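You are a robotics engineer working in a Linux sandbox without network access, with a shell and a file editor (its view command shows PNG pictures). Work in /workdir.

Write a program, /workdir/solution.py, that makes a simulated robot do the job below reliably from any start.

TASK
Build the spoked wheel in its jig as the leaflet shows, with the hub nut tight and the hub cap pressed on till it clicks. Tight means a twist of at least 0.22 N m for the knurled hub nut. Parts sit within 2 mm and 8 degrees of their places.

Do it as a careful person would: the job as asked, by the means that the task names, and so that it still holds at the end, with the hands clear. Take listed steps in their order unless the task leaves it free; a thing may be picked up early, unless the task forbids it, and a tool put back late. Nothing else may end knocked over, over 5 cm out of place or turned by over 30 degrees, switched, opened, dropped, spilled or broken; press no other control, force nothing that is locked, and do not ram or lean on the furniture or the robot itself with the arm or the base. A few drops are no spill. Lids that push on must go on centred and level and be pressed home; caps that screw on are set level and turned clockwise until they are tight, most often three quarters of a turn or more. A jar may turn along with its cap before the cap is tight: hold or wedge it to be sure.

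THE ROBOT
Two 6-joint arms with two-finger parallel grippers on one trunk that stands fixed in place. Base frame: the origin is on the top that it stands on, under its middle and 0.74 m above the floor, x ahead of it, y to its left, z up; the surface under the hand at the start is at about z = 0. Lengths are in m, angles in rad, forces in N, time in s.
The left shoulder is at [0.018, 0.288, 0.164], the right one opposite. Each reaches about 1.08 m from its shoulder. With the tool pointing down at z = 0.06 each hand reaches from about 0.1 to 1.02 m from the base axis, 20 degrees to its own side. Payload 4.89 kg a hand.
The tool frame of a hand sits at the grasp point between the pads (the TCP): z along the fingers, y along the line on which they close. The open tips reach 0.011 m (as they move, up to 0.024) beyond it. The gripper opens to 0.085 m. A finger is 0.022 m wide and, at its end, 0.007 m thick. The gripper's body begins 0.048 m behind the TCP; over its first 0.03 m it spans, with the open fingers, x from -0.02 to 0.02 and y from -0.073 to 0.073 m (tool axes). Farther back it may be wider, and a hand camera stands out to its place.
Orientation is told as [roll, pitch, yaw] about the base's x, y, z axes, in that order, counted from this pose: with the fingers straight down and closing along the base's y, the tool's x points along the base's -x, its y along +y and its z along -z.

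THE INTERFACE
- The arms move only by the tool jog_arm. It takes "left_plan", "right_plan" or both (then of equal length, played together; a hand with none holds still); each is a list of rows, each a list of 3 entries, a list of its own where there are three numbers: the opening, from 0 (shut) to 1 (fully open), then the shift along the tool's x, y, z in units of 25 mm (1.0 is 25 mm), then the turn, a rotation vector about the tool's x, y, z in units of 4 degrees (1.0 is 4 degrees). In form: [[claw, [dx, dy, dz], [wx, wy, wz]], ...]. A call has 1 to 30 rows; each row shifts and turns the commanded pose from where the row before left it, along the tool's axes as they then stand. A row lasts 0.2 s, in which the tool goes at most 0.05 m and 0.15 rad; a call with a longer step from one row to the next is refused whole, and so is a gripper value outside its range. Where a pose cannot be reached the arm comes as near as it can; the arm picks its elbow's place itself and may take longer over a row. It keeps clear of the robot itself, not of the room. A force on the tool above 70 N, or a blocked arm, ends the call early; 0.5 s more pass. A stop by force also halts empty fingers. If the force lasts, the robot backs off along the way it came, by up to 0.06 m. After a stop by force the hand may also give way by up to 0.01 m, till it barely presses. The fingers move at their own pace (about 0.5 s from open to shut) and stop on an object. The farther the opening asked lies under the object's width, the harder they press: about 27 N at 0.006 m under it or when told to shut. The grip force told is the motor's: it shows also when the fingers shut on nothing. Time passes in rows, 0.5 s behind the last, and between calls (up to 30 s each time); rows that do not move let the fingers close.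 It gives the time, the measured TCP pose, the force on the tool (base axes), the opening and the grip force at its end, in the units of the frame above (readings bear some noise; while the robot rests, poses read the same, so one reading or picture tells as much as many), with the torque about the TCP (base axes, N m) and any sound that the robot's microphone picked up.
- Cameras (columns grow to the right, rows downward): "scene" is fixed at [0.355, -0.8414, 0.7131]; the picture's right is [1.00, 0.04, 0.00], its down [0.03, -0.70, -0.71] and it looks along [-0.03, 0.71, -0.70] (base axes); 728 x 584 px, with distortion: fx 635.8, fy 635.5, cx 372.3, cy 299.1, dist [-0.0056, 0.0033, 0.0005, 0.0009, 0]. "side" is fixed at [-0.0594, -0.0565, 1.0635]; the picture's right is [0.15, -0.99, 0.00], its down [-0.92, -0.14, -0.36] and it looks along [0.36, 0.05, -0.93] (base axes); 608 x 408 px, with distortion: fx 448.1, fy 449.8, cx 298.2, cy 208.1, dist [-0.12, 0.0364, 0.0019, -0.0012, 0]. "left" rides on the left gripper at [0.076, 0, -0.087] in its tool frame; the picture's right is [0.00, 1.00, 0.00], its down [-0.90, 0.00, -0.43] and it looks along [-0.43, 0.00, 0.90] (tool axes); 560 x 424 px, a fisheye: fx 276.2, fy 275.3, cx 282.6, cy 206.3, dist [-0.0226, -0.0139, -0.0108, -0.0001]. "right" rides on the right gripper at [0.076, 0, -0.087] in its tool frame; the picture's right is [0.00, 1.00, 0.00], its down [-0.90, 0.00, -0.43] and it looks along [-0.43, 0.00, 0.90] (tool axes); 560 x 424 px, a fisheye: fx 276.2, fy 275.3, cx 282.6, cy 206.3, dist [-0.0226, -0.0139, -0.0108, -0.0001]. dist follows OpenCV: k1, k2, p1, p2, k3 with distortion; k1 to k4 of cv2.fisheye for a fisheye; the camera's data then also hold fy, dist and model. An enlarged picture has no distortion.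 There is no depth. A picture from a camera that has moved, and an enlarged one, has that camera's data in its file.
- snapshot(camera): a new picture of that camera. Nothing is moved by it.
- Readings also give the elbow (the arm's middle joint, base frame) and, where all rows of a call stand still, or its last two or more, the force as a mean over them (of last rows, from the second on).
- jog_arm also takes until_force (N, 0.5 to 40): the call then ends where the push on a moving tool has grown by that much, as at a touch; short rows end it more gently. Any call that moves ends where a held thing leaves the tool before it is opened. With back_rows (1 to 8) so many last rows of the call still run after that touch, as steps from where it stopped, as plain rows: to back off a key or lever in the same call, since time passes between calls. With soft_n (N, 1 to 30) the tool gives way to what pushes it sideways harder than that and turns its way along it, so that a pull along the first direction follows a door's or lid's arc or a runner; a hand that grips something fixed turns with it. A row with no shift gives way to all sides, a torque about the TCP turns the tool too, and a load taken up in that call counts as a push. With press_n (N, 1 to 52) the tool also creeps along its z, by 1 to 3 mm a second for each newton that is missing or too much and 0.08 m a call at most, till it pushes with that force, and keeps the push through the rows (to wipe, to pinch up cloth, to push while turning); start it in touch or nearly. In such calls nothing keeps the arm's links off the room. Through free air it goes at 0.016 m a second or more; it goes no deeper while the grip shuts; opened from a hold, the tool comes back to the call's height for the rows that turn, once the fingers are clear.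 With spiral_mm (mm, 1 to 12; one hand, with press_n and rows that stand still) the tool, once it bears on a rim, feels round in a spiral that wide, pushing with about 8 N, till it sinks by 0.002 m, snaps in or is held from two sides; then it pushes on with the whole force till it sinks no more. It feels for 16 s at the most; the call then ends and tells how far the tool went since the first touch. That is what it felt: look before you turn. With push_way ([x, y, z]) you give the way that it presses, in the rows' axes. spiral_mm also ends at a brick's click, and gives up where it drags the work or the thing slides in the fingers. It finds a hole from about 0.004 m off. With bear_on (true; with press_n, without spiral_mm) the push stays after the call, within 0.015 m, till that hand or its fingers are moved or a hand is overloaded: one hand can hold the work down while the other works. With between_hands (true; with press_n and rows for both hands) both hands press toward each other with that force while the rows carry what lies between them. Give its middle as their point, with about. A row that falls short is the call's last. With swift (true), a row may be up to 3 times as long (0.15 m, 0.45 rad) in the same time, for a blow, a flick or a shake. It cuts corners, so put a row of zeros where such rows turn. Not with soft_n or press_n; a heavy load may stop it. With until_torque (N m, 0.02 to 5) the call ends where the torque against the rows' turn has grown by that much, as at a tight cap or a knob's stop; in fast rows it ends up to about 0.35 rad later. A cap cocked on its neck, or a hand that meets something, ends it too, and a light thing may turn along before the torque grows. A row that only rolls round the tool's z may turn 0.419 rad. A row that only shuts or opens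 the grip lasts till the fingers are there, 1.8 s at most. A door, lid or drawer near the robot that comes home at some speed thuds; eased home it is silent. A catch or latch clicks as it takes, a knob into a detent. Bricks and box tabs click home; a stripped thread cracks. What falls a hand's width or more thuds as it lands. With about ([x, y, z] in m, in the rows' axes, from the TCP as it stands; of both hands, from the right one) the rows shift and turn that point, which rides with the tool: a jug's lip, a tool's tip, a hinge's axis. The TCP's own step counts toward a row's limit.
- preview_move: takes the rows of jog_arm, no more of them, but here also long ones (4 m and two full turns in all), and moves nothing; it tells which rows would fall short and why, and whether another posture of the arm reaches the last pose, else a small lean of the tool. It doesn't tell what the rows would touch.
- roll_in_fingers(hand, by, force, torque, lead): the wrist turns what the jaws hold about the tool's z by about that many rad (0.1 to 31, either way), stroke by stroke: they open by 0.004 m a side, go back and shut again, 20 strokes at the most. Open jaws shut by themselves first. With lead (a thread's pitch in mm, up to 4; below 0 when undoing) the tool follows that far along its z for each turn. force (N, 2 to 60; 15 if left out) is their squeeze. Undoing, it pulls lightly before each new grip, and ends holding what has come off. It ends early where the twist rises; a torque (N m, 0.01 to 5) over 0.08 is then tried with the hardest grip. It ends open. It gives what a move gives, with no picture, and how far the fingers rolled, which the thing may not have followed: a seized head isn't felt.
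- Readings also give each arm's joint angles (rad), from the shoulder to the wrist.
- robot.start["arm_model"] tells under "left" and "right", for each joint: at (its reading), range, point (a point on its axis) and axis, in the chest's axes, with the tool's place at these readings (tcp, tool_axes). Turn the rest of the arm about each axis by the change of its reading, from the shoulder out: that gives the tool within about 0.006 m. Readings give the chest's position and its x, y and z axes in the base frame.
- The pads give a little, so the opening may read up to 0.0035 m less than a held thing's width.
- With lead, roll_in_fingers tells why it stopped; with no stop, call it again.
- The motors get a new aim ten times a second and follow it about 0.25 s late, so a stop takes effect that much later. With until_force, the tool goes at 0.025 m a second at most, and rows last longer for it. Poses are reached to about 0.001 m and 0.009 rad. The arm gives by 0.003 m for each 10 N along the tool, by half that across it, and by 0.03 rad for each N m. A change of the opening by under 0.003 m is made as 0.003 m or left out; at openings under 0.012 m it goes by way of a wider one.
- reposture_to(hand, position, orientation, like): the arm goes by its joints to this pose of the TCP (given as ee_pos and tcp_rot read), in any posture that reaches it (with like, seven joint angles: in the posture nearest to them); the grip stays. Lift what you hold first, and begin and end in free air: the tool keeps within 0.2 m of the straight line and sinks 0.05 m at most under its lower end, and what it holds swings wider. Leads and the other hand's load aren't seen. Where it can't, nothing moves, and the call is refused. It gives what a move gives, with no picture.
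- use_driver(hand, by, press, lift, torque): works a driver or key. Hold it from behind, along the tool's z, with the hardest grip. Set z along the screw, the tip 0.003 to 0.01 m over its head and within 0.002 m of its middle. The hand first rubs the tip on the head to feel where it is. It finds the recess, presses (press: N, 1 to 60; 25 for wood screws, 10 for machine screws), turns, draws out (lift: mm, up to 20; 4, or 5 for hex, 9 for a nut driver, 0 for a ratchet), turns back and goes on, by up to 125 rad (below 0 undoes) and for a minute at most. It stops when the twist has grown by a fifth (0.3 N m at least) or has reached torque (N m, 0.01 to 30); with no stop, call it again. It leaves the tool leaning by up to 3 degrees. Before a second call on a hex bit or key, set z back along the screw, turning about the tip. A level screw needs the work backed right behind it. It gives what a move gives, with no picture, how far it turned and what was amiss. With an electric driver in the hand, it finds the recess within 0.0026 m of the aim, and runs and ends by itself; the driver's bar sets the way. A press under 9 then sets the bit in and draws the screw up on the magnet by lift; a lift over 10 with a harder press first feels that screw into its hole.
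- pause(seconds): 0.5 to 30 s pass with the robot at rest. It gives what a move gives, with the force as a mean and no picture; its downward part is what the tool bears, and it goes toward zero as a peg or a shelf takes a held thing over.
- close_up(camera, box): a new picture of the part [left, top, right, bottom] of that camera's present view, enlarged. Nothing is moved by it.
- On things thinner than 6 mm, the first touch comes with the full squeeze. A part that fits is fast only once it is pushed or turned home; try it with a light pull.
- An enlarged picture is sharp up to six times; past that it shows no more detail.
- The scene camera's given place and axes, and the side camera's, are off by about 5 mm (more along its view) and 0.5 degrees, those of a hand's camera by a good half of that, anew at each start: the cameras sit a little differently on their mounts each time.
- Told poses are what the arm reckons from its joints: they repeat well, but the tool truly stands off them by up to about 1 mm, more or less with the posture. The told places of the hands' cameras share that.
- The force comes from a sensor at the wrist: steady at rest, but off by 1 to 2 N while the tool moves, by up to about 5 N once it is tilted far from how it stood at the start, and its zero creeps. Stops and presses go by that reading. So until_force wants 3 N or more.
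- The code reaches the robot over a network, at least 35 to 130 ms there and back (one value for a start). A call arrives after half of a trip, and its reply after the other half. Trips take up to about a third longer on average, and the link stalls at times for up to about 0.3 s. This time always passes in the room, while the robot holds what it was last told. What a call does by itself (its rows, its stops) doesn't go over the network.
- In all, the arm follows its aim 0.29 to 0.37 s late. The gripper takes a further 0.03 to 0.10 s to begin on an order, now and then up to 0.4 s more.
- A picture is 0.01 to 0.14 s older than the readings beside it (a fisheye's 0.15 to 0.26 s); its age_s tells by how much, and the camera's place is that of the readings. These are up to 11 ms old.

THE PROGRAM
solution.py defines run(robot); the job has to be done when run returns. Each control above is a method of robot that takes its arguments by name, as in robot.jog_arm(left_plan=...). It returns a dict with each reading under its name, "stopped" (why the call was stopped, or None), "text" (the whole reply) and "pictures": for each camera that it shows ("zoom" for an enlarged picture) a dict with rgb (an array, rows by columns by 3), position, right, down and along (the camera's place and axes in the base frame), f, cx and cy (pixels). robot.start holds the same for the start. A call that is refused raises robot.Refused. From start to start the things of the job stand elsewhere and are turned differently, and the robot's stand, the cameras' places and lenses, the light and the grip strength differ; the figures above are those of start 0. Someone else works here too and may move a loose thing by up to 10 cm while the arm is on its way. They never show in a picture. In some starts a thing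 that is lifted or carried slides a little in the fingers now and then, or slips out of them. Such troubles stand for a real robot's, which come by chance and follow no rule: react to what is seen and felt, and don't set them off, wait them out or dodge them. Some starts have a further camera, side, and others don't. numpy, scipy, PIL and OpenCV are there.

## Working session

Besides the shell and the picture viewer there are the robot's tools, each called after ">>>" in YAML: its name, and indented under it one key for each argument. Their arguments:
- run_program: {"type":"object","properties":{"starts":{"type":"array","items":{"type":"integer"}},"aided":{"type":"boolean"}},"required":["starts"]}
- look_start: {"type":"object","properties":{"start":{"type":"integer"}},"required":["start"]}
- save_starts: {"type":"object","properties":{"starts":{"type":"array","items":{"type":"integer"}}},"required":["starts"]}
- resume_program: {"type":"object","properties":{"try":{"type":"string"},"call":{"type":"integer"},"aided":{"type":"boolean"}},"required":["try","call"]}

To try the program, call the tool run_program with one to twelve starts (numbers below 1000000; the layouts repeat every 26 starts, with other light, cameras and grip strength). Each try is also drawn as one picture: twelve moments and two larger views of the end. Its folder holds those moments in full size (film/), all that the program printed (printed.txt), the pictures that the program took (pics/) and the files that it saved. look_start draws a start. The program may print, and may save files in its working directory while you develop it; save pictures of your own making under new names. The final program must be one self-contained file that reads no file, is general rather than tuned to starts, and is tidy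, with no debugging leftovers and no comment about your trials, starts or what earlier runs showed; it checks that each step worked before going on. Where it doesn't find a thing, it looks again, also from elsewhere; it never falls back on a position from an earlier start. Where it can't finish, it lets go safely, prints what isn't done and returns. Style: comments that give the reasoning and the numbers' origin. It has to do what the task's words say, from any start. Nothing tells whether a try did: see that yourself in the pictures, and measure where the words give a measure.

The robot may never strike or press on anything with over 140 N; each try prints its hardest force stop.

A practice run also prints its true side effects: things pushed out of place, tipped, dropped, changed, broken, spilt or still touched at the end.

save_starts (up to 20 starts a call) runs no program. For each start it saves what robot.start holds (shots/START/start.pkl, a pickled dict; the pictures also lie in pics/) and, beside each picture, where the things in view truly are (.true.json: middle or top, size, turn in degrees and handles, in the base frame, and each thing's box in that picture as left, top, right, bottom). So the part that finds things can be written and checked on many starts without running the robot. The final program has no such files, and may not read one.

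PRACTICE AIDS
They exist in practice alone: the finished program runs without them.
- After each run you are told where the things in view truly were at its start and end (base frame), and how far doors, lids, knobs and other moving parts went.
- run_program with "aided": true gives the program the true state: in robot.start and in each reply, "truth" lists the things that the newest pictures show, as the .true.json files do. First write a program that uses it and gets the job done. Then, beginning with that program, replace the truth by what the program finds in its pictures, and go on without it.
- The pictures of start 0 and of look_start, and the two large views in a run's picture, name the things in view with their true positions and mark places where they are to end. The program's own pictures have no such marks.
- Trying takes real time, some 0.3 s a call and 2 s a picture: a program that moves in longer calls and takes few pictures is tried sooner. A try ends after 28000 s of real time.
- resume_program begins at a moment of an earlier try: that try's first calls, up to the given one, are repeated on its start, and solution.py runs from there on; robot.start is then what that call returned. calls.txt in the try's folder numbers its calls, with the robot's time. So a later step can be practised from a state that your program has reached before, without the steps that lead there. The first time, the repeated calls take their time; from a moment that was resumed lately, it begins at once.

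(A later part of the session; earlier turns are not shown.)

```bash
cd /workdir && cat src/40_kinematics.py src/50_bench.py
```

```text
# --------------------------------------------------------------------------
# The arms' geometry, as robot.start["arm_model"] gives it. The left arm is
# the right one's mirror image. Of the seven readings the third is no joint.
# --------------------------------------------------------------------------

OTHER = {"left": "right", "right": "left"}
MIRROR = {"right": np.eye(4), "left": np.diag([1.0, -1.0, 1.0, 1.0])}
SHOULDER = np.array([0.06, -0.42, 0.164])
UPPER_ARM, FOREARM, WRIST_ASIDE, WRIST_AHEAD, WRIST_TO_TCP = 0.425, 0.392, 0.134, 0.1, 0.242
FINGERS_DOWN = turn(y=np.pi)
CAMERA_MOUNT = shift(0.0763, 0, -0.0868) @ turn(y=-0.4454) @ turn(z=np.pi / 2)
WIDE_OPEN = 0.085


def tool_at(side, joints):
    base, upper, elbow, wrist, lean, roll = joints
    pitch = upper + elbow - wrist
    centre = (UPPER_ARM * np.sin(upper) + FOREARM * np.sin(upper + elbow) + WRIST_AHEAD * np.cos(pitch),
              WRIST_ASIDE,
              UPPER_ARM * np.cos(upper) + FOREARM * np.cos(upper + elbow) - WRIST_AHEAD * np.sin(pitch))
    tool = (shift(*SHOULDER) @ turn(z=base) @ shift(*centre) @ turn(y=pitch) @ turn(x=np.pi / 2 - lean)
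            @ turn(z=-roll) @ FINGERS_DOWN @ shift(z=WRIST_TO_TCP))
    return MIRROR[side] @ tool @ MIRROR[side]


def joints_for(side, tool, slack=0.0):
    """The elbow-up posture for a tool pose, or None where it is out of comfortable reach."""
    tool = MIRROR[side] @ tool @ MIRROR[side]
    centre = tool[:3, 3] - WRIST_TO_TCP * tool[:3, 2] - SHOULDER
    out = norm(centre[:2])
    if out < 0.26 - slack:    # nearer than this, the hand meets its own shoulder
        return None
    base = np.arctan2(centre[1], centre[0]) - np.arcsin(WRIST_ASIDE / out)
    M = turn(z=-base) @ tool @ FINGERS_DOWN
    pitch, lean, roll = np.arctan2(M[0, 2], M[2, 2]), np.arccos(-M[1, 2]), np.arctan2(-M[1, 0], M[1, 1])
    ahead = np.sqrt(out ** 2 - WRIST_ASIDE ** 2) - WRIST_AHEAD * np.cos(pitch)
    above = centre[2] + WRIST_AHEAD * np.sin(pitch)
    bend = (ahead ** 2 + above ** 2 - UPPER_ARM ** 2 - FOREARM ** 2) / (2 * UPPER_ARM * FOREARM)
    if not np.cos(2.8) < bend < np.cos(0.3) + slack or abs(lean - np.pi / 2) > 1.2 or abs(roll) > 2.9 + slack:
        return None
    elbow = np.arccos(bend)
    upper = np.arctan2(ahead, above) - np.arctan2(FOREARM * np.sin(elbow), UPPER_ARM + FOREARM * bend)
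    return np.array([base, upper, elbow, upper + elbow - pitch, lean, roll])


def tip_reach(opening):
    """How far the fingertips stand beyond the TCP: the links swing forward as they close.

    Measured by touching the table with these openings.
    """
    return np.interp(opening / MM, [10, 20, 30, 42, 57, 70, 85], [24.3, 24.2, 23.5, 22.2, 19.5, 16.1, 11.0]) * MM


def fingers_down(x, y, z, yaw=0.0, pitch=0.0):
    return shift(x, y, z) @ turn(z=yaw) @ turn(y=pitch) @ FINGERS_DOWN


def straight(start, end, step=0.046, turn_step=0.138):
    """Poses from start (left out) to end, within a row's limits of 0.05 m and 0.15 rad."""
    way, spin = end[:3, 3] - start[:3, 3], rotvec(inv(start) @ end)
    n = int(np.ceil(max(norm(way) / step, norm(spin) / turn_step, 1e-6)))
    return [shift(*way * k / n) @ start @ turn(*spin * k / n) for k in range(1, n + 1)]


def through(*stations):
    return [row for a, b in zip(stations, stations[1:]) for row in straight(a, b)]


def swept(side, start, end, keep_height=True):
    """Poses from start to end by even joint motion, which keeps the wrist off its stops and
    the hand off its own shoulder. None if some of it is out of reach."""
    first, last = joints_for(side, start, slack=0.02), joints_for(side, end)
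    if first is None or last is None:
        return None
    shares = np.linspace(0, 1, 2 + int(np.abs(last - first).max() / 0.12))[1:-1]
    stations = [tool_at(side, first + (last - first) * share) for share in shares]
    if keep_height:
        for station, share in zip(stations, shares):
            station[2, 3] = start[2, 3] + (end[2, 3] - start[2, 3]) * share
        if any(joints_for(side, station, slack=0.02) is None for station in stations):
            return None
    return through(start, *stations, end)


def gripper_shape(opening):
    """What the fingers and their links hide from the hand's own camera, in the tool's axes."""
    s = Shape()
    half, tip = opening / 2 / MM, tip_reach(opening) / MM
    boxes = [(11.3, half - 0.4, half + 7.5, tip - 42, tip - 1.5), (9, half, half + 15, tip - 42, tip - 7),
             (14, half + 1.5, half + 22, tip - 55, tip - 36), (14, half + 14, half + 42, tip - 75, tip - 42)]
    for share in (0, 0.33, 0.67, 1):        # the inner link runs from the finger to the palm
        y, z = half + 2 + share * (5 - half), tip - 55 + share * (-25 - tip)
        boxes.append((19.5, y, y + 45, z - 12, z + 3))
    for x, y0, y1, z0, z1 in boxes:
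        s.box((-x, y0, z0), (x, y1, z1))
        s.box((-x, -y1, z0), (x, -y0, z1))
    return s


def hand_balls(opening):
    """Balls (x, y, z, radius) that fill the hand, in the tool's axes. The first six are the fingertips."""
    half, tip = opening / 2 / MM, tip_reach(opening) / MM
    finger = [(x, half + 3.5, tip - 3, 3) for x in (-8.3, 0, 8.3)]
    finger += [(x, half + 7, tip - back, 7) for x in (-4, 4) for back in (13, 23, 33)]
    finger += [(0, half + 13, tip - 48, 15), (0, half + 28, tip - 60, 15), (0, 0.5 * half + 37, -70, 20)]
    balls = [(x, side * y, z, r) for x, y, z, r in finger for side in (-1, 1)]
    balls += [(0, 0, -70, 22), (0, 0, -110, 42), (0, 0, -165, 48), (0, 0, -242, 68), (82, 0, -100, 30)]
    return np.array(balls) * MM


def arm_balls(side, joints):
    """Balls along the forearm, up to the first wrist joint, in the base frame."""
    base, upper, elbow = joints[:3]
    along = np.array([0.6, 0.8, 1.0]) * FOREARM
    points = np.c_[UPPER_ARM * np.sin(upper) + along * np.sin(upper + elbow), 0 * along,
                   UPPER_ARM * np.cos(upper) + along * np.cos(upper + elbow)]
    points = np.vstack([points, points[-1] + (0, WRIST_ASIDE, 0)])
    return np.c_[apply(MIRROR[side] @ shift(*SHOULDER) @ turn(z=base), points), [0.05, 0.05, 0.06, 0.06]]


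def shoulder_shape(upper_arm):
    """The right arm's foot and shoulder, turned with its first joint, and its upper arm if that stands upright."""
    s = Shape()
    s.tube(0, 76, 0, 30)
    s.tube(0, 62, 30, 235)
    for half_x, half_z in ((60, 25), (45, 45), (25, 60)):
        s.box((-half_x, 0, 164 - half_z), (half_x, 208, 164 + half_z))
    if upper_arm:
        s.tube(0, 55, 164, 650, at=(0, 138))
    return s


def mast_shape():
    s = Shape()
    s.tube(0, 48, 0, 95)
    s.box((-80, -28, 85), (80, 28, 115))
    s.tube(0, 30, 95, 1000)
    return s


def shoulder_at(side, base):
    return MIRROR[side] @ shift(*SHOULDER[:2]) @ turn(z=base)


# Parked, an arm stands folded over its own foot with the upper arm behind it, off the work.
PARKED = np.array([1.48, 0, 0.35, 0.35, np.pi / 2, 0])
OWN_SHOULDER, PARKED_ARM, MAST = shoulder_shape(False), shoulder_shape(True), mast_shape()


# --------------------------------------------------------------------------
# What stands on the bench
# --------------------------------------------------------------------------

class Trouble(Exception):
    """A step did not work out; the message says how."""


CELL = 5 * MM
MAP = np.stack(np.meshgrid(np.arange(-0.08, 0.9, CELL), np.arange(-0.85, 0.75, CELL), [0.0], indexing="ij"),
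               axis=-1)[:, :, 0]
ROBOT_FEET = (MAP[..., 0] < 0.14) & (np.abs(MAP[..., 1]) > 0.35)      # and what they hide from the cameras
CLUTTER_TOP = 28 * MM       # the racks and the peg board stay under this


def disc(radius):
    return cv2.getStructuringElement(cv2.MORPH_ELLIPSE, (2 * int(radius / CELL) + 1,) * 2)


def distance_map(taken):
    return cv2.distanceTransform(np.uint8(~taken), cv2.DIST_L2, 5) * CELL


def read_map(values, points):
    index = np.clip((points[:, :2] - MAP[0, 0, :2]) / CELL + 0.5, 0, np.array(values.shape) - 1).astype(int)
    return values[index[:, 0], index[:, 1]]


def footprint(shape, place, margin):
    return shape.distance(apply(inv(place), MAP.reshape(-1, 3) + 2 * MM * UP)).reshape(MAP.shape[:2]) < margin


def match_footprint(bare, shape):
    """Where on the map a shape stands: no bare table just inside its outline, and much just outside."""
    ticks = np.arange(-62, 63) * CELL
    patch = np.stack(np.meshgrid(ticks, ticks, [2 * MM], indexing="ij"), axis=-1).reshape(-1, 3)
    matches = []
    for yaw in np.radians(np.arange(-45, 45)):
        inside = np.uint8(shape.distance(apply(turn(z=-yaw), patch)) < 0).reshape(len(ticks), -1)
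        outer, inner = cv2.dilate(inside, disc(0.015)) - inside, inside - cv2.erode(inside, disc(0.015))
        score = cv2.filter2D(np.float32(bare), -1, outer / outer.sum() - 2.0 * inner / inner.sum(),
                             borderType=cv2.BORDER_CONSTANT)
        matches.append((score.max(), shift(*MAP.reshape(-1, 3)[score.argmax()]) @ turn(z=yaw)))
    return max(matches, key=lambda match: match[0])[1]


class Bench:
    """The places of the jig, the leaflet, the parts and everything else, from wide pictures."""

    def __init__(self, views):
        cells = MAP.reshape(-1, 3)
        self.bare = np.any([view.sees(cells) & view.materials["bare"][view.cells(view.project(cells))]
                            for view in views], axis=0).reshape(MAP.shape[:2])
        self.board, self.leaflet = match_footprint(self.bare, BOARD), match_footprint(self.bare, LEAFLET)
        self.rim = self.pin = self.board
        self.parts = []
        self.ruled_out = []     # (kind, point) where a close look found none
        self.map_clutter()

    def things(self, but=None):
        return ([(BOARD, self.board), (RIM, self.rim), (PIN, self.pin), (LEAFLET, self.leaflet), (MAST, np.eye(4))]
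                + [(part.kind.shape, part.place) for part in self.parts if part is not but])

    def loose(self, kind):
        return [part for part in self.parts if part.kind is kind and not part.built]

    def map_clutter(self):
        """Whatever covers the table and has no model: tall where it is wide, like a wall, else low."""
        for part in self.parts:
            if part.foot < 2 * MM:
                self.bare |= footprint(part.kind.shape, part.place, 12 * MM)
        known = footprint(BOARD, self.board, 12 * MM) | footprint(LEAFLET, self.leaflet, 12 * MM)
        unknown = ~(self.bare | known | ROBOT_FEET) & (MAP[..., 0] > 0.06)
        self.to_low, self.to_tall = (distance_map(cv2.morphologyEx(np.uint8(unknown), cv2.MORPH_OPEN, disc(r)) > 0)
                                     for r in (CELL, 0.065))

    def gaps(self, balls, but=None, more=(), clutter=True):
        """How far each ball (x, y, z, radius) is from the nearest thing, up to 0.06 m."""
        centres, radii = balls[:, :3], balls[:, 3]
        gaps = np.minimum(read_map(self.to_tall, centres) - radii, 0.06)
        if clutter:
            over = np.maximum(centres[:, 2] - CLUTTER_TOP, 0)
            gaps = np.minimum(gaps, np.hypot(read_map(self.to_low, centres), over) - radii)
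        for shape, place in (*self.things(but), *more):
            local = apply(inv(place), centres)
            near = norm(local - np.clip(local, shape.corners.min(0), shape.corners.max(0))) - radii < gaps
            gaps[near] = np.minimum(gaps[near], shape.distance(local[near]) - radii[near])
        return gaps

    def room(self, side, tools, opening, but=None, load=np.zeros((0, 3)), more=(), clutter=True):
        """The least gap round the hand, its load and the forearm at each tool pose; -1 where it is out of reach."""
        room = np.full(len(tools), -1.0)
        postures = {k: joints for k, tool in enumerate(tools) if (joints := joints_for(side, tool, 0.02)) is not None}
        if not postures:
            return room
        hand = np.vstack([hand_balls(opening), np.c_[load, 0 * load[:, 0]]])
        balls = np.array([np.vstack([np.c_[apply(tools[k], hand[:, :3]), hand[:, 3]], arm_balls(side, joints)])
                          for k, joints in postures.items()])
        own = np.concatenate([apply(inv(shoulder_at(side, joints[0])), some[:, :3])
                              for joints, some in zip(postures.values(), balls)])
        parked = (PARKED_ARM, shoulder_at(OTHER[side], PARKED[0]))
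        gaps = np.minimum(self.gaps(balls.reshape(-1, 4), but, (parked, *more), clutter),
                          OWN_SHOULDER.distance(own) - balls[..., 3].ravel()).reshape(balls.shape[:2])
        # The bulky parts are known less well than the fingers, so they get 8 mm more; only fingers may near the table.
        bulky = balls[..., 3] > 18 * MM
        room[list(postures)] = np.where(bulky, np.minimum(gaps, balls[..., 2] - balls[..., 3]) - 8 * MM, gaps).min(1)
        return room

    def best_views(self, views, point):
        """The two views that show a point from nearest, with the leaflet and the shoulders out of the way."""
        tall = [(LEAFLET, self.leaflet), (MAST, np.eye(4)), *((PARKED_ARM, shoulder_at(s, PARKED[0])) for s in OTHER)]
        clear = [view for view in views if view.sees(point + grid(0.025, 0.025), tall).all()]
        return sorted(clear or views, key=lambda view: -view.scale(point))[:2]

    def suspects(self, views, kind, points):
        """Those of the points that have the kind's colour in the views, the nearest views counting most."""
        total = weight = 1e-9
        for view in views:
            trust = view.sees(points) * view.scale(points) ** 6
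            total, weight = total + trust * view.share(kind.material, points, kind.width), weight + trust
        return points[(total > 0.3 * weight) & (weight > 1)]

    def spot(self, views, kind, points, tilt):
        """Likely places of a part that lies at this tilt over one of the points: (merit, place)."""
        rest = kind.resting(tilt)
        height = apply(rest, kind.shape.middle)
        points = self.suspects(views, kind, points[self.unclaimed(kind, points)] + height) - height
        tiles, guesses = np.floor(points / 0.06), []
        for tile in np.unique(tiles, axis=0):     # within a tile the part shows much the same outline
            some = points[(tiles == tile).all(1)]
            centre = some.mean(0)
            near = self.best_views(views, centre + height)
            places = [shift(*centre) @ turn(z=spin) @ rest for spin in kind.spins(tilt, 2.5 * MM)]
            scores, which = search(near[:1], kind.shape, places, some - centre, 2.5 * MM)
            guesses += [(s, p, shift(*p - centre) @ places[k], near) for s, p, k in zip(scores, some, which)]
        tried, found = [], []
        for _, point, guess, near in sorted(guesses, key=lambda g: -g[0]):
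            if len(tried) < 2 * self.missing(kind) + 5 and all(norm(point - other) > 0.02 for other in tried):
                tried.append(point)
                ends = [guess, turned_about(point, 0, 0, np.pi) @ guess] if kind is SPOKE else [guess]
                place, score = max((locate(near[0], kind, end, 7 * MM, 0.15, self.things()) for end in ends),
                                   key=lambda result: result[1])
                second = locate(near[-1], kind, place, 3 * MM, 0, self.things())[1]
                found.append((0.6 * score + 0.4 * second, place))
        return found

    def missing(self, kind):
        return kind.count - sum(part.kind is kind for part in self.parts)

    def unclaimed(self, kind, points):
        """Which of the points lie off the known parts, and off the places where this kind was ruled out."""
        taken = [(other.middle, max(12 * MM, other.kind.width / 2)) for other in self.parts]
        taken += [(point, 12 * MM) for other, point in self.ruled_out if other is kind]
        return np.all([norm((points - point)[..., :2]) > radius for point, radius in [(0 * UP, 0), *taken]], axis=0)

    def find_missing(self, views, centre, radius, least=0.25):
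        """Searches wide pictures for the parts that are missing, and takes the best leads down to the least merit."""
        region = (self.to_tall > 0) & ~footprint(LEAFLET, self.leaflet, 0) & (norm((MAP - centre)[..., :2]) < radius)
        region &= ~ROBOT_FEET
        on_board = footprint(BOARD, self.board, 0)
        floors = [MAP[region & ~on_board], MAP[region & on_board] + BOARD_TOP * UP,
                  MAP[region & (self.to_low < 15 * MM)] + RACK_TOP * UP]
        for kind in KINDS:
            leads = []
            for floor, tilt in product(floors[::-1] if kind is SPOKE else floors, np.radians(kind.tilts)):
                # The way that parts are laid out comes first; the others are tried while doubt remains.
                if sum(score > 0.45 for score, _ in leads) < self.missing(kind) and len(floor):
                    likely = 0.75 if leads else 1.0
                    found = [(likely * score, Part(kind, place)) for score, place in self.spot(views, kind, floor, tilt)]
                    leads += [(score, part) for score, part in found if self.unclaimed(kind, part.middle)]
            for score, part in sorted(leads, key=lambda lead: -lead[0]):
                if score > least and self.missing(kind) and self.unclaimed(kind, part.middle):
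                    self.parts.append(part)
        self.map_clutter()
```

```bash
cd /workdir && cat src/60_arm.py src/70_grasp.py
```

```text
# --------------------------------------------------------------------------
# One arm with its gripper and its camera
# --------------------------------------------------------------------------

class Lost(Trouble):
    """The part is no longer in the fingers, or no longer where it was seen."""

    def __init__(self, part, why):
        super().__init__(f"the {part.kind.name} {why}")
        self.part = part


class Arm:
    def __init__(self, robot, side, readings):
        self.robot, self.side, self.readings = robot, side, readings    # both arms share the readings
        self.claw = WIDE_OPEN               # the opening asked for
        self.part = self.hold = None        # what it holds, and that part's pose in the tool's axes
        self.mount_error, self.calibrated, self.parked = np.eye(4), False, False
        self.lens = robot.snapshot(camera=side)["pictures"][side]
        # With the hand open, these two patches of the picture always show its grey links.
        grey = np.concatenate([self.lens["rgb"][315:345, 60:130], self.lens["rgb"][315:345, 435:505]]).reshape(-1, 3)
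        self.white = np.median(grey / np.maximum(grey.mean(1, keepdims=True), 1), axis=0)

    def read(self, name):
        return np.array(self.readings[f"{self.side}_{name}"], float)

    @property
    def tool(self):
        return pose(self.read("ee_pos"), Rotation.from_euler("xyz", self.read("tcp_rot")).as_matrix()) @ FINGERS_DOWN

    @property
    def joints(self):
        return np.delete(self.read("joint angles"), 2)

    def plan(self, poses):
        steps = [inv(a) @ b for a, b in zip([self.tool, *poses], poses)]
        return {f"{self.side}_plan": [[float(self.claw / WIDE_OPEN), (step[:3, 3] / (25 * MM)).tolist(),
                                       (np.degrees(rotvec(step)) / 4).tolist()] for step in steps]}

    def can_follow(self, poses):
        """Asks the robot, which knows its own body best."""
        some = poses[::-1][::1 + len(poses) // 31][::-1]
        try:
            return "fall short" not in self.robot.preview_move(**self.plan(some))["text"]
        except self.robot.Refused:
            return False

    def follow(self, poses, **options):
        """Plays the poses as rows and returns why the robot stopped early, if it did."""
        for first in range(0, len(poses), 30):
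            self.readings["heard"] = None
            self.readings.update(self.robot.jog_arm(**self.plan(poses[first:first + 30]), **options))
            if self.part:
                self.part.place = self.tool @ self.hold
                if self.read("opening") < self.claw + 2 * MM:       # nothing keeps the fingers apart
                    part, self.part = self.part, None
                    raise Lost(part, "slipped out of the fingers")
            if self.readings["stopped"]:
                return self.readings["stopped"]
        return None

    def move(self, poses):
        """A move through free air. The arm lags behind its aim, so a still row ends it."""
        stopped = self.follow([*poses, poses[-1]])
        if stopped:
            raise Trouble(f"the {self.side} arm was stopped: {stopped}")

    def settle(self, target):
        """Brings the tool onto a pose as nearly as its aims, in steps of 1 mm and 0.009 rad, allow."""
        for _ in range(4):
            if np.abs(self.tool - target)[:3, 3].max() < 0.6 * MM and norm(rotvec(inv(self.tool) @ target)) < 0.008:
                return
            self.move(straight(self.tool, target))
        if norm((self.tool - target)[:3, 3]) > 2.5 * MM:
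            raise Trouble(f"the {self.side} arm falls short of its aim")

    def touch(self, target, force=6):
        """Goes slowly toward a pose, and stops at the first touch."""
        return self.follow([*straight(self.tool, target, 3 * MM), target], until_force=force)

    def grip(self, opening):
        self.claw = np.clip(opening, 0, WIDE_OPEN)
        self.follow([self.tool] * 3)

    def let_go(self):
        """Opens by 5 mm a side, which clears the part and stays off its neighbours."""
        self.part = None
        self.grip(self.read("opening") + 10 * MM)

    def by_joints(self, *postures):
        stations = [self.tool]
        for a, b in zip([self.joints, *postures], postures):
            stations += [tool_at(self.side, q) for q in np.linspace(a, b, 2 + int(np.abs(b - a).max() / 0.07))[1:]]
        self.move(through(*stations))

    @property
    def ready(self):
        """High over its own side of the bench, clear of the leaflet and of the other arm."""
        return fingers_down(0.38, 0.28 if self.side == "left" else -0.28, 0.38)

    def park(self):
        """From the ready pose; it folds first and swings inward after, to pass the mast."""
        self.by_joints(PARKED * (0.3, 1, 1, 1, 1, 1), PARKED)
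        self.parked = True

    def unpark(self):
        if self.parked:
            self.by_joints(PARKED * (0.3, 1, 1, 1, 1, 1), joints_for(self.side, self.ready))
            self.parked = False

    def view(self, picture):
        # A picture tells the hand's orientation with more digits than the readings do.
        axes = Rotation.from_matrix(np.c_[picture["right"], picture["down"], picture["along"]]).as_matrix()
        tool = pose(self.read("ee_pos"), axes @ CAMERA_MOUNT[:3, :3].T)
        hand = [(gripper_shape(self.read("opening")), tool)]
        return View(picture, tool @ CAMERA_MOUNT, self.mount_error, self.white, hand)

    def snapshot(self):
        self.follow([self.tool])    # a picture is up to 0.26 s old, so the arm has to have been at rest
        return self.view(self.robot.snapshot(camera=self.side)["pictures"][self.side])

    def close_up(self, point, radius):
        """An enlarged picture of what lies within `radius` of a point."""
        wide = View(self.lens, self.tool @ CAMERA_MOUNT, self.mount_error)
        size, half = np.array(wide.rgb.shape[1::-1]), max(radius * wide.scale(point), 30)
        middle = np.clip(wide.project(point), 10, size - 10)
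        box = np.clip([middle - half, middle + half], 0, size).astype(int).ravel().tolist()
        return self.view(self.robot.close_up(camera=self.side, box=box)["pictures"]["zoom"])


# --------------------------------------------------------------------------
# Choosing how to take a part
# --------------------------------------------------------------------------

CRUISE = 0.145          # a TCP height at which even the hub, held, passes over the built wheel
STAND_OFF = 0.10        # from so far behind its grasp the hand takes a last look at a part
PLAY = 16 * MM          # the fingers come down this much wider than the part
SQUEEZE = 8 * MM        # asked this far under the part's width, the fingers press their hardest
LEANS = (-0.8, -0.65, -0.45, -0.25, 0.25, 0.45, 0.65, 0.8, 0.95, 1.1)   # past these, camera or wrist meet the table


@dataclass(eq=False)
class Grasp:
    side: str
    tool: np.ndarray
    set_down: float     # the hand's lean for setting the part down to take it anew; None: it can go straight in
    cost: float


def pad_offset(kind, heights):
    """Where on the pads the grip point comes to lie, as the tool's shift from it.

    `heights` lists (lean, height of the grip point over the surface) for taking and for setting down.
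    A leaning fingertip dips one corner, which has to stay 1.5 mm over the surface in both.
    """
    aside, depth = np.meshgrid(np.arange(-6, 7) * MM, np.arange(kind.depth, -2.1 * MM, -0.5 * MM))
    fits = np.all([height - depth * np.cos(lean) + aside * np.sin(lean) - 11 * MM * abs(np.sin(lean)) > 1.49 * MM
                   for lean, height in heights], axis=0)
    if not fits.any():
        return None
    best = np.argmax(np.where(fits, depth - 0.2 * np.abs(aside), -1))
    return shift(aside.flat[best], 0, depth.flat[best] - tip_reach(kind.width))


def ways_to_hold(part):
    """Yields (tool pose, lean for setting down or None, cost). The jaws always close level, across the part."""
    kind, axis = part.kind, part.place[:3, 2]
    if kind is SPOKE or abs(axis[2]) < 0.99:
        along = part.place[:3, 0] if kind is SPOKE else axis
        yaws = np.arctan2(along[1], along[0]) + np.array([0, np.pi])
    else:
        yaws = np.arange(24) * np.pi / 12
    # A spoke that doesn't lie on the table or the jig's board is borne at its ends, with room under its middle.
    floor = part.foot - (6 * MM if kind is SPOKE and part.foot > BOARD_TOP + 3 * MM else 0)
    rests = [(sign * tilt, kind.resting(tilt)) for tilt in np.radians(sorted(kind.tilts)) for sign in (1, -1)]
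    for (rank, grip), yaw in product(enumerate(np.array(kind.grips) * MM), yaws):
        point = apply(part.place, grip)
        tilt = np.arctan2(axis @ (np.cos(yaw), np.sin(yaw), 0), axis[2])
        ways = [(tilt, None, [], 0)] if abs(tilt) < 0.8 else []
        for lean in LEANS:
            for rest, resting in rests:       # the most upright way of lying that the wrist can turn it to
                after = wrap(lean + rest - tilt)
                if LEANS[0] - 0.01 < after < LEANS[-1] + 0.01 and abs(rest) < max(abs(tilt) - 0.5, 0.1):
                    ways.append((lean, after, [(after, apply(resting, grip)[2])], 4 + 2 * abs(rest) + abs(after - 0.1)))
                    break
        for lean, after, heights, cost in ways:
            offset = pad_offset(kind, [(lean, point[2] - floor), *heights])
            if offset is not None:
                yield fingers_down(*point, yaw, lean) @ offset, after, cost + abs(lean) + 0.5 * rank


def grasps_of(bench, part, arm):
    """All grasps with room for the hand, the best first: upright, roomy, and with the arm that is at work."""
    ways, grasps = list(ways_to_hold(part)), []
    for side in OTHER:
        tools = [tool @ shift(z=-back) for tool, _, _ in ways for back in (0, 0.03, STAND_OFF)]
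        rooms = bench.room(side, tools, part.kind.width + PLAY, part, clutter=part.foot < BOARD_TOP / 2)
        for (tool, after, cost), room in zip(ways, rooms.reshape(-1, 3).min(1)):
            joints = joints_for(side, tool)
            if room > 0.5 * MM and joints is not None and joints_for(side, tool @ shift(z=-STAND_OFF)) is not None:
                travel = 0.1 * abs(joints[5] - arm.joints[5]) if side == arm.side else 1.0
                cramped = 2 * max(0, 1 - room / (12 * MM)) ** 2 + 0.5 * (1 - room / 0.06)
                grasps.append(Grasp(side, tool, after, cost + travel + cramped + 0.03 * joints[5] ** 2))
    return sorted(grasps, key=lambda grasp: grasp.cost)
```

```bash
cd /workdir && cat src/80_job.py
```

```text
# --------------------------------------------------------------------------
# The job
# --------------------------------------------------------------------------

@dataclass(eq=False)
class Step:
    name: str
    kind: Kind
    guide: Kind     # the part that centres it; None for the jig's pin
    height: float   # of its foot when it is set on, in mm, from the parts' sizes
    spin: float = 0.0     # from a low pin of the rim


# In the leaflet's order.
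STEPS = [Step("hub", HUB, None, 14.5),
         *(Step(f"lower spoke {k + 1}", SPOKE, HUB, 26.5, k * FIFTH) for k in range(5)),
         Step("ring", RING, HUB, 31.0, FIFTH / 2),
         *(Step(f"upper spoke {k + 1}", SPOKE, RING, 43.2, (k + 0.5) * FIFTH) for k in range(5)),
         Step("cover", COVER, HUB, 47.5), Step("nut", NUT, HUB, 61.3),
         Step("bush", BUSH, HUB, 48.5), Step("cap", CAP, BUSH, 70.5)]

# From these places of the right hand (mirrored for the left) its camera sees all of the mat.
STATIONS = ((0.5, -0.33), (0.33, -0.4), (0.13, -0.15), (0.19, 0.2), (0.46, 0.2))
NUT_TWIST = 0.35        # N m; 0.22 is asked for, the rest allows for the wrist sensor's error


def raised(tool, height):
    return shift(z=max(height - tool[2, 3], 0)) @ tool


class Job:
    def __init__(self, robot):
        readings = dict(robot.start)
        self.robot, self.arms = robot, {side: Arm(robot, side, readings) for side in OTHER}
        self.arm = self.arms["right"]       # the arm at work; the other one is parked
        self.bench = None
        self.to_do = list(STEPS)

    # ---- getting about

    def room(self, arm, tools):
        load = apply(arm.hold, arm.part.kind.shape.corners[::3]) if arm.part else np.zeros((0, 3))
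        return self.bench.room(arm.side, tools, max(arm.claw, arm.read("opening")), arm.part, load)

    def route(self, arm, target):
        """The lowest way up, across and down to a pose that keeps 15 mm off everything; None if there is none."""
        for height, detour in product((CRUISE, 0.22, 0.3, 0.38), ((), [(0.3, 0.0)], [arm.ready[:2, 3] * 1.2])):
            stations = [raised(arm.tool, height), *(fingers_down(*p, height) for p in detour), raised(target, height)]
            legs = [swept(arm.side, a, b) for a, b in zip(stations, stations[1:])]
            if None in legs:
                continue
            poses = sum(legs, [])
            poses = straight(arm.tool, stations[0]) * int(arm.tool[2, 3] < height - 2 * MM) + poses
            poses += straight(stations[-1], target) * int(target[2, 3] < height)
            room = self.room(arm, [arm.tool, *poses])
            if room.min() > min(15 * MM, room[0] - 2 * MM, room[-1] - 2 * MM) and arm.can_follow(poses):
                return poses
        return None

    def go(self, *targets, arm=None):
        """Goes to the first of the poses that there is a way to, and returns it."""
        arm = arm or self.arm
        for target in targets:
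            poses = self.route(arm, target)
            if poses:
                arm.move([*poses, target])
                if norm((arm.tool - target)[:3, 3]) > 3 * MM:
                    arm.settle(target)
                return target
        raise Trouble(f"the {arm.side} hand has no way to where it is needed")

    def easiest(self, arm, tools):
        """Those of the poses that have room, the one with the least roll of the wrist first."""
        free = [(tool, joints_for(arm.side, tool)) for tool, room in zip(tools, self.room(arm, tools)) if room > 0]
        rolls = [(tool, abs(joints[5] - arm.joints[5]) + abs(joints[5]) ** 2 / 4) for tool, joints in free
                 if joints is not None]
        return [tool for tool, _ in sorted(rolls, key=lambda pair: pair[1])]

    def use(self, side):
        if side != self.arm.side:
            self.go(self.arm.ready)
            self.arm.park()
            self.arm = self.arms[side]
            self.arm.unpark()
        if not self.arm.calibrated:
            self.calibrate()

    # ---- looking

    def over_wheel(self, tool, height=CRUISE):
        """The pose, turned like `tool`, from which the camera sees the hub past the fingers and what they hold."""
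        return pose([*(self.bench.rim[:2, 3] - 0.035 * unit(tool[:2, 0])), height], tool[:3, :3])

    def calibrate(self):
        """Finds how the camera truly sits on its hand: seen from opposite sides, the rim has to be in one place."""
        arm, bench, views, rims = self.arm, self.bench, [], []
        facing = (joints_for(arm.side, fingers_down(*bench.rim[:2, 3], CRUISE))[0]) * MIRROR[arm.side][1, 1]
        around = np.concatenate([grid(15 * MM, 1.5 * MM) + z * MM * UP for z in range(-8, 9, 2)])
        for spin, height in ((-1.57, 0.27), (-1.57, 0.11), (1.57, 0.11), (1.57, 0.27)):
            self.go(self.over_wheel(fingers_down(0, 0, 0, facing + spin), height))
            views.append(arm.close_up(bench.rim[:3, 3] + 0.04 * UP, 0.13))
            rim = best_of(views[-1:], RIM, [bench.rim], around, 1.5 * MM)
            rim = fit(views[-1:], RIM, rim, np.array([3, 3, 3, 5, 5, 0]) * MM, 2 * MM)
            if not rims:
                rim = best_of(views, RIM_PINS, [rim @ turn(z=a) for a in np.linspace(-FIFTH / 2, FIFTH / 2, 73)],
                              grid(0, 1), 1.5 * MM)
                bench.rim = shift(*rim[:2, 3]) @ turn(z=yaw_of(rim))
            rims.append(rim[:3, 3])
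        # First the camera's shift alone, from where each picture puts the rim; then everything, from the edges.
        terms = np.concatenate([np.c_[np.eye(3)[:, :2], -view.camera[:3, :3]] for view in views])
        x, y, *offset = np.linalg.lstsq(terms, np.concatenate(rims), rcond=None)[0]
        for view in views:
            view.camera = view.camera @ shift(*offset)
        rim = fit(views, RIM, pose((x, y, 0), bench.rim[:3, :3]), level(3 * MM, 0.02),
                  mount_spread=np.array([3, 3, 3, 6, 6, 6]) * MM)
        if support(views, RIM, rim) < 0.45:
            raise Trouble("the jig with the rim is not where it seemed to be")
        arm.mount_error, arm.calibrated = inv(views[0].told) @ views[0].camera, True
        bench.rim = bench.pin = rim
        bench.board = pose(rim[:3, 3], bench.board[:3, :3])

    def survey(self, offset=(0, 0), least=0.25):
        """Pictures of the whole bench from above the leaflet's top, and a search in them for what is missing."""
        arm, views = self.arm, []
        arm.claw = WIDE_OPEN
        if self.bench:
            self.go(arm.ready)
        for station in STATIONS:
            target = fingers_down(*apply(MIRROR[arm.side], (*np.add(station, offset), 0.35)))
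            arm.by_joints(joints_for(arm.side, target, slack=0.02))
            views.append(arm.snapshot())
        self.bench = self.bench or Bench(views)
        self.use(arm.side)
        for view in views:
            view.camera = view.told @ arm.mount_error
        self.bench.ruled_out.clear()
        self.bench.find_missing(views, self.bench.rim[:3, 3], 0.65, least)

    def look_round(self, point):
        """Searches the surroundings of a point, where a part went missing, from two sides."""
        self.arm.claw, views = WIDE_OPEN, []
        for dy in (-0.06, 0.06):
            tools = [fingers_down(x, y, 0.3) for x, y, _ in point + (0.04, dy, 0) + sorted(grid(0.3, 0.05), key=norm)]
            self.go(*[tool for tool, room in zip(tools, self.room(self.arm, tools)) if room > 15 * MM][:12])
            views.append(self.arm.snapshot())
        self.bench.find_missing(views, point, 0.3)

    def find(self, kind):
        """The loose parts of a kind. If none is known, it looks again, from other places and with the other hand."""
        for offset, side in (((0.03, 0.03), "right"), ((0, 0), "left")):
            if not self.bench.loose(kind):
                self.use(side)
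                self.survey(offset, 0.18)
        if not self.bench.loose(kind):
            raise Trouble(f"no {kind.name} is to be seen")
        return self.bench.loose(kind)

    def look_at(self, part):
        """Measures a loose part from close by, and makes sure that it is what it seemed from afar."""
        bench, kind = self.bench, part.kind
        view, others = self.arm.close_up(part.middle, kind.shape.radius + 20 * MM), bench.things(part)
        place, best = locate(view, kind, part.place, 15 * MM, 0.25 if kind is SPOKE else FIFTH / 2, others)
        seen = Part(kind, place)
        if best < 0.72:     # it may lie another way up, or be a look-alike
            best += 0.08
            for other in (kind, *{HUB: [RING], RING: [COVER]}.get(kind, [])):
                for tilt in np.radians(other.tilts if other is kind else [0]):
                    guess = shift(*part.middle[:2], part.foot) @ other.resting(tilt)
                    place, score = locate(view, other, guess, 18 * MM, np.pi, others)
                    if score > best:
                        seen, best = Part(other, place), score
        if seen.kind is not kind and best > 0.5:
            bench.parts = [other for other in bench.parts if other.kind is not seen.kind] + [seen]
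        if seen.kind is not kind or best <= 0.5:
            bench.ruled_out.append((kind, part.middle))
            raise Lost(part, "is not where it was seen")
        part.place = seen.place

    def look_in_hand(self):
        """Measures how the part lies in the fingers. It may have slid along the pads or swung between them."""
        arm, kind = self.arm, self.arm.part.kind
        views = [arm.close_up(arm.part.middle, kind.shape.radius + 14 * MM)]
        tool = views[0].hand[0][1]
        held, tips = tool @ arm.hold, apply(tool, (0, 0, tip_reach(kind.width) - kind.depth))
        place = best_of(views, kind.shape, [held], np.linspace(-4, 4, 9)[:, None] * MM * tool[:3, 0], 0.7 * MM)
        place = fit(views, kind.shape, place, np.array([2, 0.7, 0.5, 4, 6, 50]) * MM, 1.5 * MM, axes=tool)
        swung = [turned_about(tips, *tool[:3, 1] * a) @ held for a in np.linspace(-0.42, 0.42, 15)]
        slid = best_of(views, kind.shape, swung, grid(14 * MM, MM) @ tool[:3, [0, 2, 1]].T, 0.8 * MM)
        slid = fit(views, kind.shape, slid, np.array([2, 0.7, 2, 20, 150, 50]) * MM, 1.5 * MM, axes=tool)
        if support(views, kind.shape, slid) > support(views, kind.shape, place) + 0.08:
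            place = slid
        arm.hold, arm.part.place = inv(tool) @ place, place

    def look_at_wheel(self, step):
        """Measures the rim and the step's guide with the hand turned as it will be, so the arm's errors cancel."""
        arm, bench = self.arm, self.bench
        if step.kind.period:
            views = [arm.close_up(bench.rim[:3, 3] + 0.04 * UP, 0.12)]
            bench.rim = fit(views, RIM, bench.rim, level(2 * MM, 0.03), 2 * MM, bench.things())
        if step.guide is None:
            views = [arm.close_up(apply(bench.pin, PIN.middle), 0.03)]
            bench.pin = fit(views, PIN, bench.rim, level(MM, 0), 2 * MM, bench.things())
        else:
            guide = self.guide(step)
            view = arm.close_up(guide.middle, 0.045)
            guide.place, _ = locate(view, guide.kind, guide.place, 2.5 * MM, 0.1 * (step.kind is SPOKE), bench.things(guide))

    def guide(self, step):
        return next(part for part in self.bench.parts if part.kind is step.guide)

    def seats(self, step):
        """The poses, all alike, in which the step's part sits right."""
        rim = self.bench.rim @ turn(z=step.spin)
        guide = self.guide(step).place if step.guide else self.bench.pin
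        if step.kind is SPOKE:      # from its pin to the middle of its slot, 20 mm out from the hub's axis
            pin = apply(rim, (PIN_CIRCLE, 0, 0))
            slot = yaw_of(rim) + wrap(yaw_of(guide) - yaw_of(rim), FIFTH)
            x, y = pin[:2] - guide[:2, 3] - 20 * MM * np.array([np.cos(slot), np.sin(slot)])
            return [shift(*pin[:2], step.height * MM) @ turn(z=np.arctan2(y, x))]
        return [shift(*guide[:2, 3], step.height * MM) @ turn(z=yaw_of(rim) + spin)
                for spin in np.arange(0, 6.2, step.kind.period or np.pi / 8)]

    # ---- handling

    def choose(self, part, step):
        """Those grasps of a part from which it can be set in or set down, the best first."""
        def fits(grasp):
            tools = [seat @ inv(part.place) @ grasp.tool for seat in self.seats(step)]
            return any(all(joints_for(grasp.side, at, -0.03) is not None for at in (tool, self.over_wheel(tool)))
                       for tool in tools)

        return [grasp for grasp in grasps_of(self.bench, part, self.arm)[:60] if grasp.set_down is not None or fits(grasp)]

    def approach(self, part, step):
        """Brings a hand to stand off from the part, open, and returns its grasp."""
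        grasps = self.choose(part, step)
        while grasps:
            grasp = min(grasps, key=lambda g: g.cost + (g.side != self.arm.side) * (g is not grasps[0]))
            grasps.remove(grasp)
            self.use(grasp.side)
            self.arm.claw = part.kind.width + PLAY
            behind = grasp.tool @ shift(z=-STAND_OFF)
            if norm((self.arm.tool - behind)[:3, 3]) < 20 * MM and norm(rotvec(inv(self.arm.tool) @ behind)) < 0.3:
                poses = straight(self.arm.tool, behind)
            else:
                poses = self.route(self.arm, behind)
            if poses and self.arm.can_follow(poses + straight(behind, grasp.tool)):
                return grasp, poses
        self.bench.ruled_out.append((part.kind, part.middle))
        raise Lost(part, "seems to lie where no hand can get at it")

    def take(self, part, step):
        for look in range(4):
            grasp, poses = self.approach(part, step)
            if look and len(poses) < 4:     # it was measured from nearly this very posture
                break
            self.arm.move([*poses, poses[-1]])
            self.look_at(part)
        else:
            raise Trouble(f"the {part.kind.name} doesn't stay where it was seen")
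        arm, kind = self.arm, part.kind
        proud = apply(inv(grasp.tool) @ part.place, kind.shape.corners)[:, 2].min()
        near = grasp.tool @ shift(z=max(proud - tip_reach(kind.width) - 6 * MM, -STAND_OFF))
        arm.settle(near)
        if arm.touch(grasp.tool) and norm((arm.tool - grasp.tool)[:3, 3]) > 2 * MM:
            arm.move(straight(arm.tool, poses[-1]))
            raise Trouble(f"the fingers met something on their way to the {kind.name}")
        arm.grip(kind.width - SQUEEZE)
        if abs(arm.read("opening") - kind.width) > 2.5 * MM:
            arm.grip(kind.width + PLAY)
            arm.move(straight(arm.tool, poses[-1]))
            raise Trouble(f"the fingers did not close on the {kind.name}")
        x, _, z = (inv(arm.tool) @ grasp.tool)[:3, 3]     # the pads centre the part; the hand's other errors stay
        arm.part, arm.hold = part, shift(x, 0, z) @ inv(grasp.tool) @ part.place
        lifted = shift(z=0.04) @ arm.tool
        arm.move(through(arm.tool, lifted, lifted @ shift(z=-0.06)))
        return grasp

    def set_down(self, lean):
        """Sets the held part on the nearest free patch of the mat where the hand can take it from above."""
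        arm, bench, part = self.arm, self.bench, self.arm.part
        spots = MAP[::5, ::5][(bench.bare & (MAP[..., 0] > 0.1) & (np.abs(MAP[..., 1]) < 0.46))[::5, ::5]]
        cramped = 0.06 - bench.gaps(np.c_[spots, np.full(len(spots), part.kind.shape.radius)], part)
        for spot in spots[np.argsort(norm(spots - part.middle) + norm(spots - bench.rim[:3, 3]) + 25 * cramped)][:150]:
            tools = []
            for yaw in np.arange(12) * np.pi / 6:
                tool = fingers_down(0, 0, 0, yaw, lean)
                there = Part(part.kind, tool @ arm.hold)
                tools.append(shift(*(spot - there.middle)[:2], 15 * MM - there.foot) @ tool)
            if joints_for(arm.side, fingers_down(*spot[:2], 0.03), -0.04) is None:
                continue
            for tool in self.easiest(arm, tools)[:3]:
                if self.room(arm, [tool, tool @ shift(z=-STAND_OFF)]).min() > 12 * MM and self.route(arm, tool):
                    self.go(tool)
                    arm.touch(shift(z=-30 * MM) @ tool, force=4)
                    arm.let_go()
                    part.place = self.lying(part)
                    arm.move(straight(arm.tool, arm.tool @ shift(z=-STAND_OFF)))
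                    return
        raise Trouble(f"there is no free place for the {part.kind.name}")

    @staticmethod
    def lying(part):
        """The pose in which a part comes to rest on the table, once let go just over it."""
        kind, axis = part.kind, part.place[:3, 2]
        tilt = min(np.radians(kind.tilts), key=lambda t: abs(t - tilt_of(part.place)))
        yaw = np.arctan2(axis[1], axis[0]) if np.sin(tilt) > 0.1 else yaw_of(part.place)
        return shift(*part.middle[:2]) @ turn(z=yaw) @ kind.resting(tilt)

    def fetch(self, step):
        """Ends with a part for the step held upright in an upright hand."""
        parts = self.find(step.kind)
        part = min(parts, key=lambda p: min((g.cost for g in self.choose(p, step)), default=99)) if parts[1:] else parts[0]
        for _ in range(4):
            grasp = self.take(part, step)
            if grasp.set_down is None:
                return part
            self.set_down(grasp.set_down)
        raise Trouble(f"the {part.kind.name} can't be brought upright")

    def set_in(self, step):
        """Lowers the held part into its seat, and ends with it bearing there, still held."""
        arm, kind = self.arm, step.kind
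        for _ in range(3):
            self.go(*self.easiest(arm, [self.over_wheel(seat @ inv(arm.hold)) for seat in self.seats(step)]))
            self.look_in_hand()
            self.look_at_wheel(step)
            target = min((seat @ inv(arm.hold) for seat in self.seats(step)),
                         key=lambda tool: norm(rotvec(inv(arm.tool) @ tool)))
            above = shift(z=kind.entry + 5 * MM) @ target
            arm.move(through(arm.tool, raised(above, CRUISE - 0.02), above))
            arm.settle(above)
            arm.touch(shift(z=-3 * MM) @ target)
            for _ in range(2):
                if arm.tool[2, 3] - target[2, 3] > 1.8 * MM:     # it bears on an edge: feel for the hole
                    arm.follow([arm.tool] * 5, press_n=10, spiral_mm=3, push_way=(-arm.tool[2, :3]).tolist())
            if arm.tool[2, 3] - target[2, 3] < 1.8 * MM:
                return
            arm.settle(raised(arm.tool, CRUISE))
        raise Trouble(f"the {kind.name} won't go into its seat")

    def check_seat(self, part, step, height):
        """Looks whether the part, let go, lies as it should. Its seat has under 1 mm of play."""
        arm, kind = self.arm, part.kind
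        arm.move(straight(arm.tool, raised(arm.tool, CRUISE)))
        arm.claw = max(arm.claw, 0.05)
        self.go(self.over_wheel(arm.tool))
        seat = min(self.seats(step), key=lambda s: norm(rotvec(inv(part.place) @ s)))
        part.place = seat = pose((*seat[:2, 3], height * MM), seat[:3, :3])
        view = arm.close_up(part.middle, kind.shape.radius + 10 * MM)
        part.place, score = locate(view, kind, seat, 4 * MM, 0.15, self.bench.things(part))
        if score < 0.4:
            raise Lost(part, "is not in its seat")
        if norm(apply(part.place, kind.shape.corners) - apply(seat, kind.shape.corners)).max() > 2.6 * MM:
            raise Trouble(f"the {kind.name} lies askew in its seat")

    def steady_rim(self, helper):
        """Makes the helper press on the rim, which lies loose in the jig, with its shut fingertips."""
        bench = self.bench
        sweep = Shape()         # the room that the other hand needs while it turns the nut
        sweep.tube(0, 80, 95, 400)
        sweep.tube(0, 115, 145, 215)
        helper.claw, tools = 0.0, []
        for bearing, lean in product(np.radians(np.arange(30, 151, 15)), (0.7, 0.8)):
            # Leaning outward with the camera underneath, the fingertips' outer edge is their lowest.
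            outward = -bearing * MIRROR[helper.side][1, 1]
            point = apply(shift(*bench.rim[:3, 3]) @ turn(z=outward), (RIM_RADIUS + MM, 0, RIM_TOP + 12 * MM))
            tools.append(fingers_down(*point, outward + np.pi, -lean) @ shift(-10 * MM, 0, -tip_reach(0)))
        rooms = bench.room(helper.side, tools, 0.0, more=[(sweep, bench.rim)])
        sideways = [abs(tool[1, 2]) for tool in tools]
        order = np.argsort(-np.minimum(rooms, 6 * MM) - np.multiply(sideways, MM))
        above = self.go(*[tools[k] for k in order if rooms[k] > 0], arm=helper)
        helper.settle(above)
        helper.touch(shift(z=-20 * MM) @ above)
        helper.follow([helper.tool] * 6, press_n=15, bear_on=True, push_way=(-above[2, :3]).tolist())
        return above

    def tighten_nut(self):
        """Runs the nut, which the hand holds on the start of its thread, down and tight."""
        arm, helper = self.arm, self.arms[OTHER[self.arm.side]]
        arm.let_go()
        at_nut = arm.tool[:3, 3]
        self.use(helper.side)
        above = self.steady_rim(helper)
        self.arm = arm
        try:
            arm.unpark()
            tools = [fingers_down(*at_nut[:2], CRUISE, np.pi / 2 * MIRROR[arm.side][1, 1] + a) for a in (0, 0.4, -0.4)]
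            target = pose(at_nut, self.go(*tools)[:3, :3])
            arm.settle(shift(z=15 * MM) @ target)
            arm.touch(target)
            rolled = 0.0
            while rolled < 30:      # the thread has 5 mm to go at a pitch of 1.5 mm, which is 20 rad
                arm.readings.update(self.robot.roll_in_fingers(hand=arm.side, by=min(12, 30.1 - rolled), lead=1.5,
                                                               torque=NUT_TWIST))
                rolled += max(abs(arm.readings["fingers rolled"]), 1)
                if "torque" in str(arm.readings["stopped"]):
                    break
            else:
                raise Trouble("the nut doesn't get tight")
        finally:
            arm.claw = NUT.width + 20 * MM
            arm.move(straight(arm.tool, raised(arm.tool, CRUISE)))
            helper.move(straight(helper.tool, shift(z=0.02) @ above))
            self.go(arm.ready)
            self.go(helper.ready, arm=helper)
            helper.park()

    def press_cap(self, cap):
        """Presses on the cap's crown with the shut fingertips till it clicks."""
        arm = self.arm
        crown = apply(cap.place, (0, 0, 22.5 * MM))
        on_crown = fingers_down(*crown, yaw_of(arm.tool @ FINGERS_DOWN)) @ shift(z=-tip_reach(0))
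        arm.move(straight(arm.tool, raised(arm.tool, on_crown[2, 3] + 8 * MM)))
        arm.grip(0)
        arm.settle(shift(z=6 * MM) @ on_crown)
        arm.touch(shift(z=-4 * MM) @ on_crown, force=4)
        clicked = arm.readings["heard"]
        for force in (20, 35, 52):      # push fits take 5 to 45 N
            if not clicked:
                arm.follow([arm.tool] * 8, press_n=force)
                clicked = arm.readings["heard"]
        arm.settle(raised(arm.tool, CRUISE + 0.01))
        if not clicked:
            raise Trouble("the cap did not click")

    def do_step(self, step):
        part, height = self.fetch(step), step.height
        self.set_in(step)
        if step.kind is NUT:
            self.tighten_nut()
            height = 56.5
        else:
            self.arm.let_go()
        if step.kind is CAP:
            self.press_cap(part)
            height = 69.5
        self.check_seat(part, step, height)
        part.built = True

    def do(self):
        for arm in self.arms.values():
            arm.move(through(arm.tool, raised(arm.tool, arm.ready[2, 3]), arm.ready))
            if arm is not self.arm:
                arm.park()
        self.survey()
        setbacks = 0
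        while self.to_do:
            try:
                self.do_step(self.to_do[0])
                self.to_do.pop(0)
                setbacks = 0
            except Trouble as trouble:
                print(f"{self.to_do[0].name}: {trouble}")
                setbacks += 1
                if setbacks > 2:
                    raise
                if isinstance(trouble, Lost):
                    self.bench.parts.remove(trouble.part)
                    self.look_round(trouble.part.middle)
                elif self.arm.part:
                    self.set_down(0.0)


def run(robot):
    job = Job(robot)
    try:
        job.do()
    except Trouble:
        print("Not done:", ", ".join(step.name for step in job.to_do))
    job.go(job.arm.ready)
```

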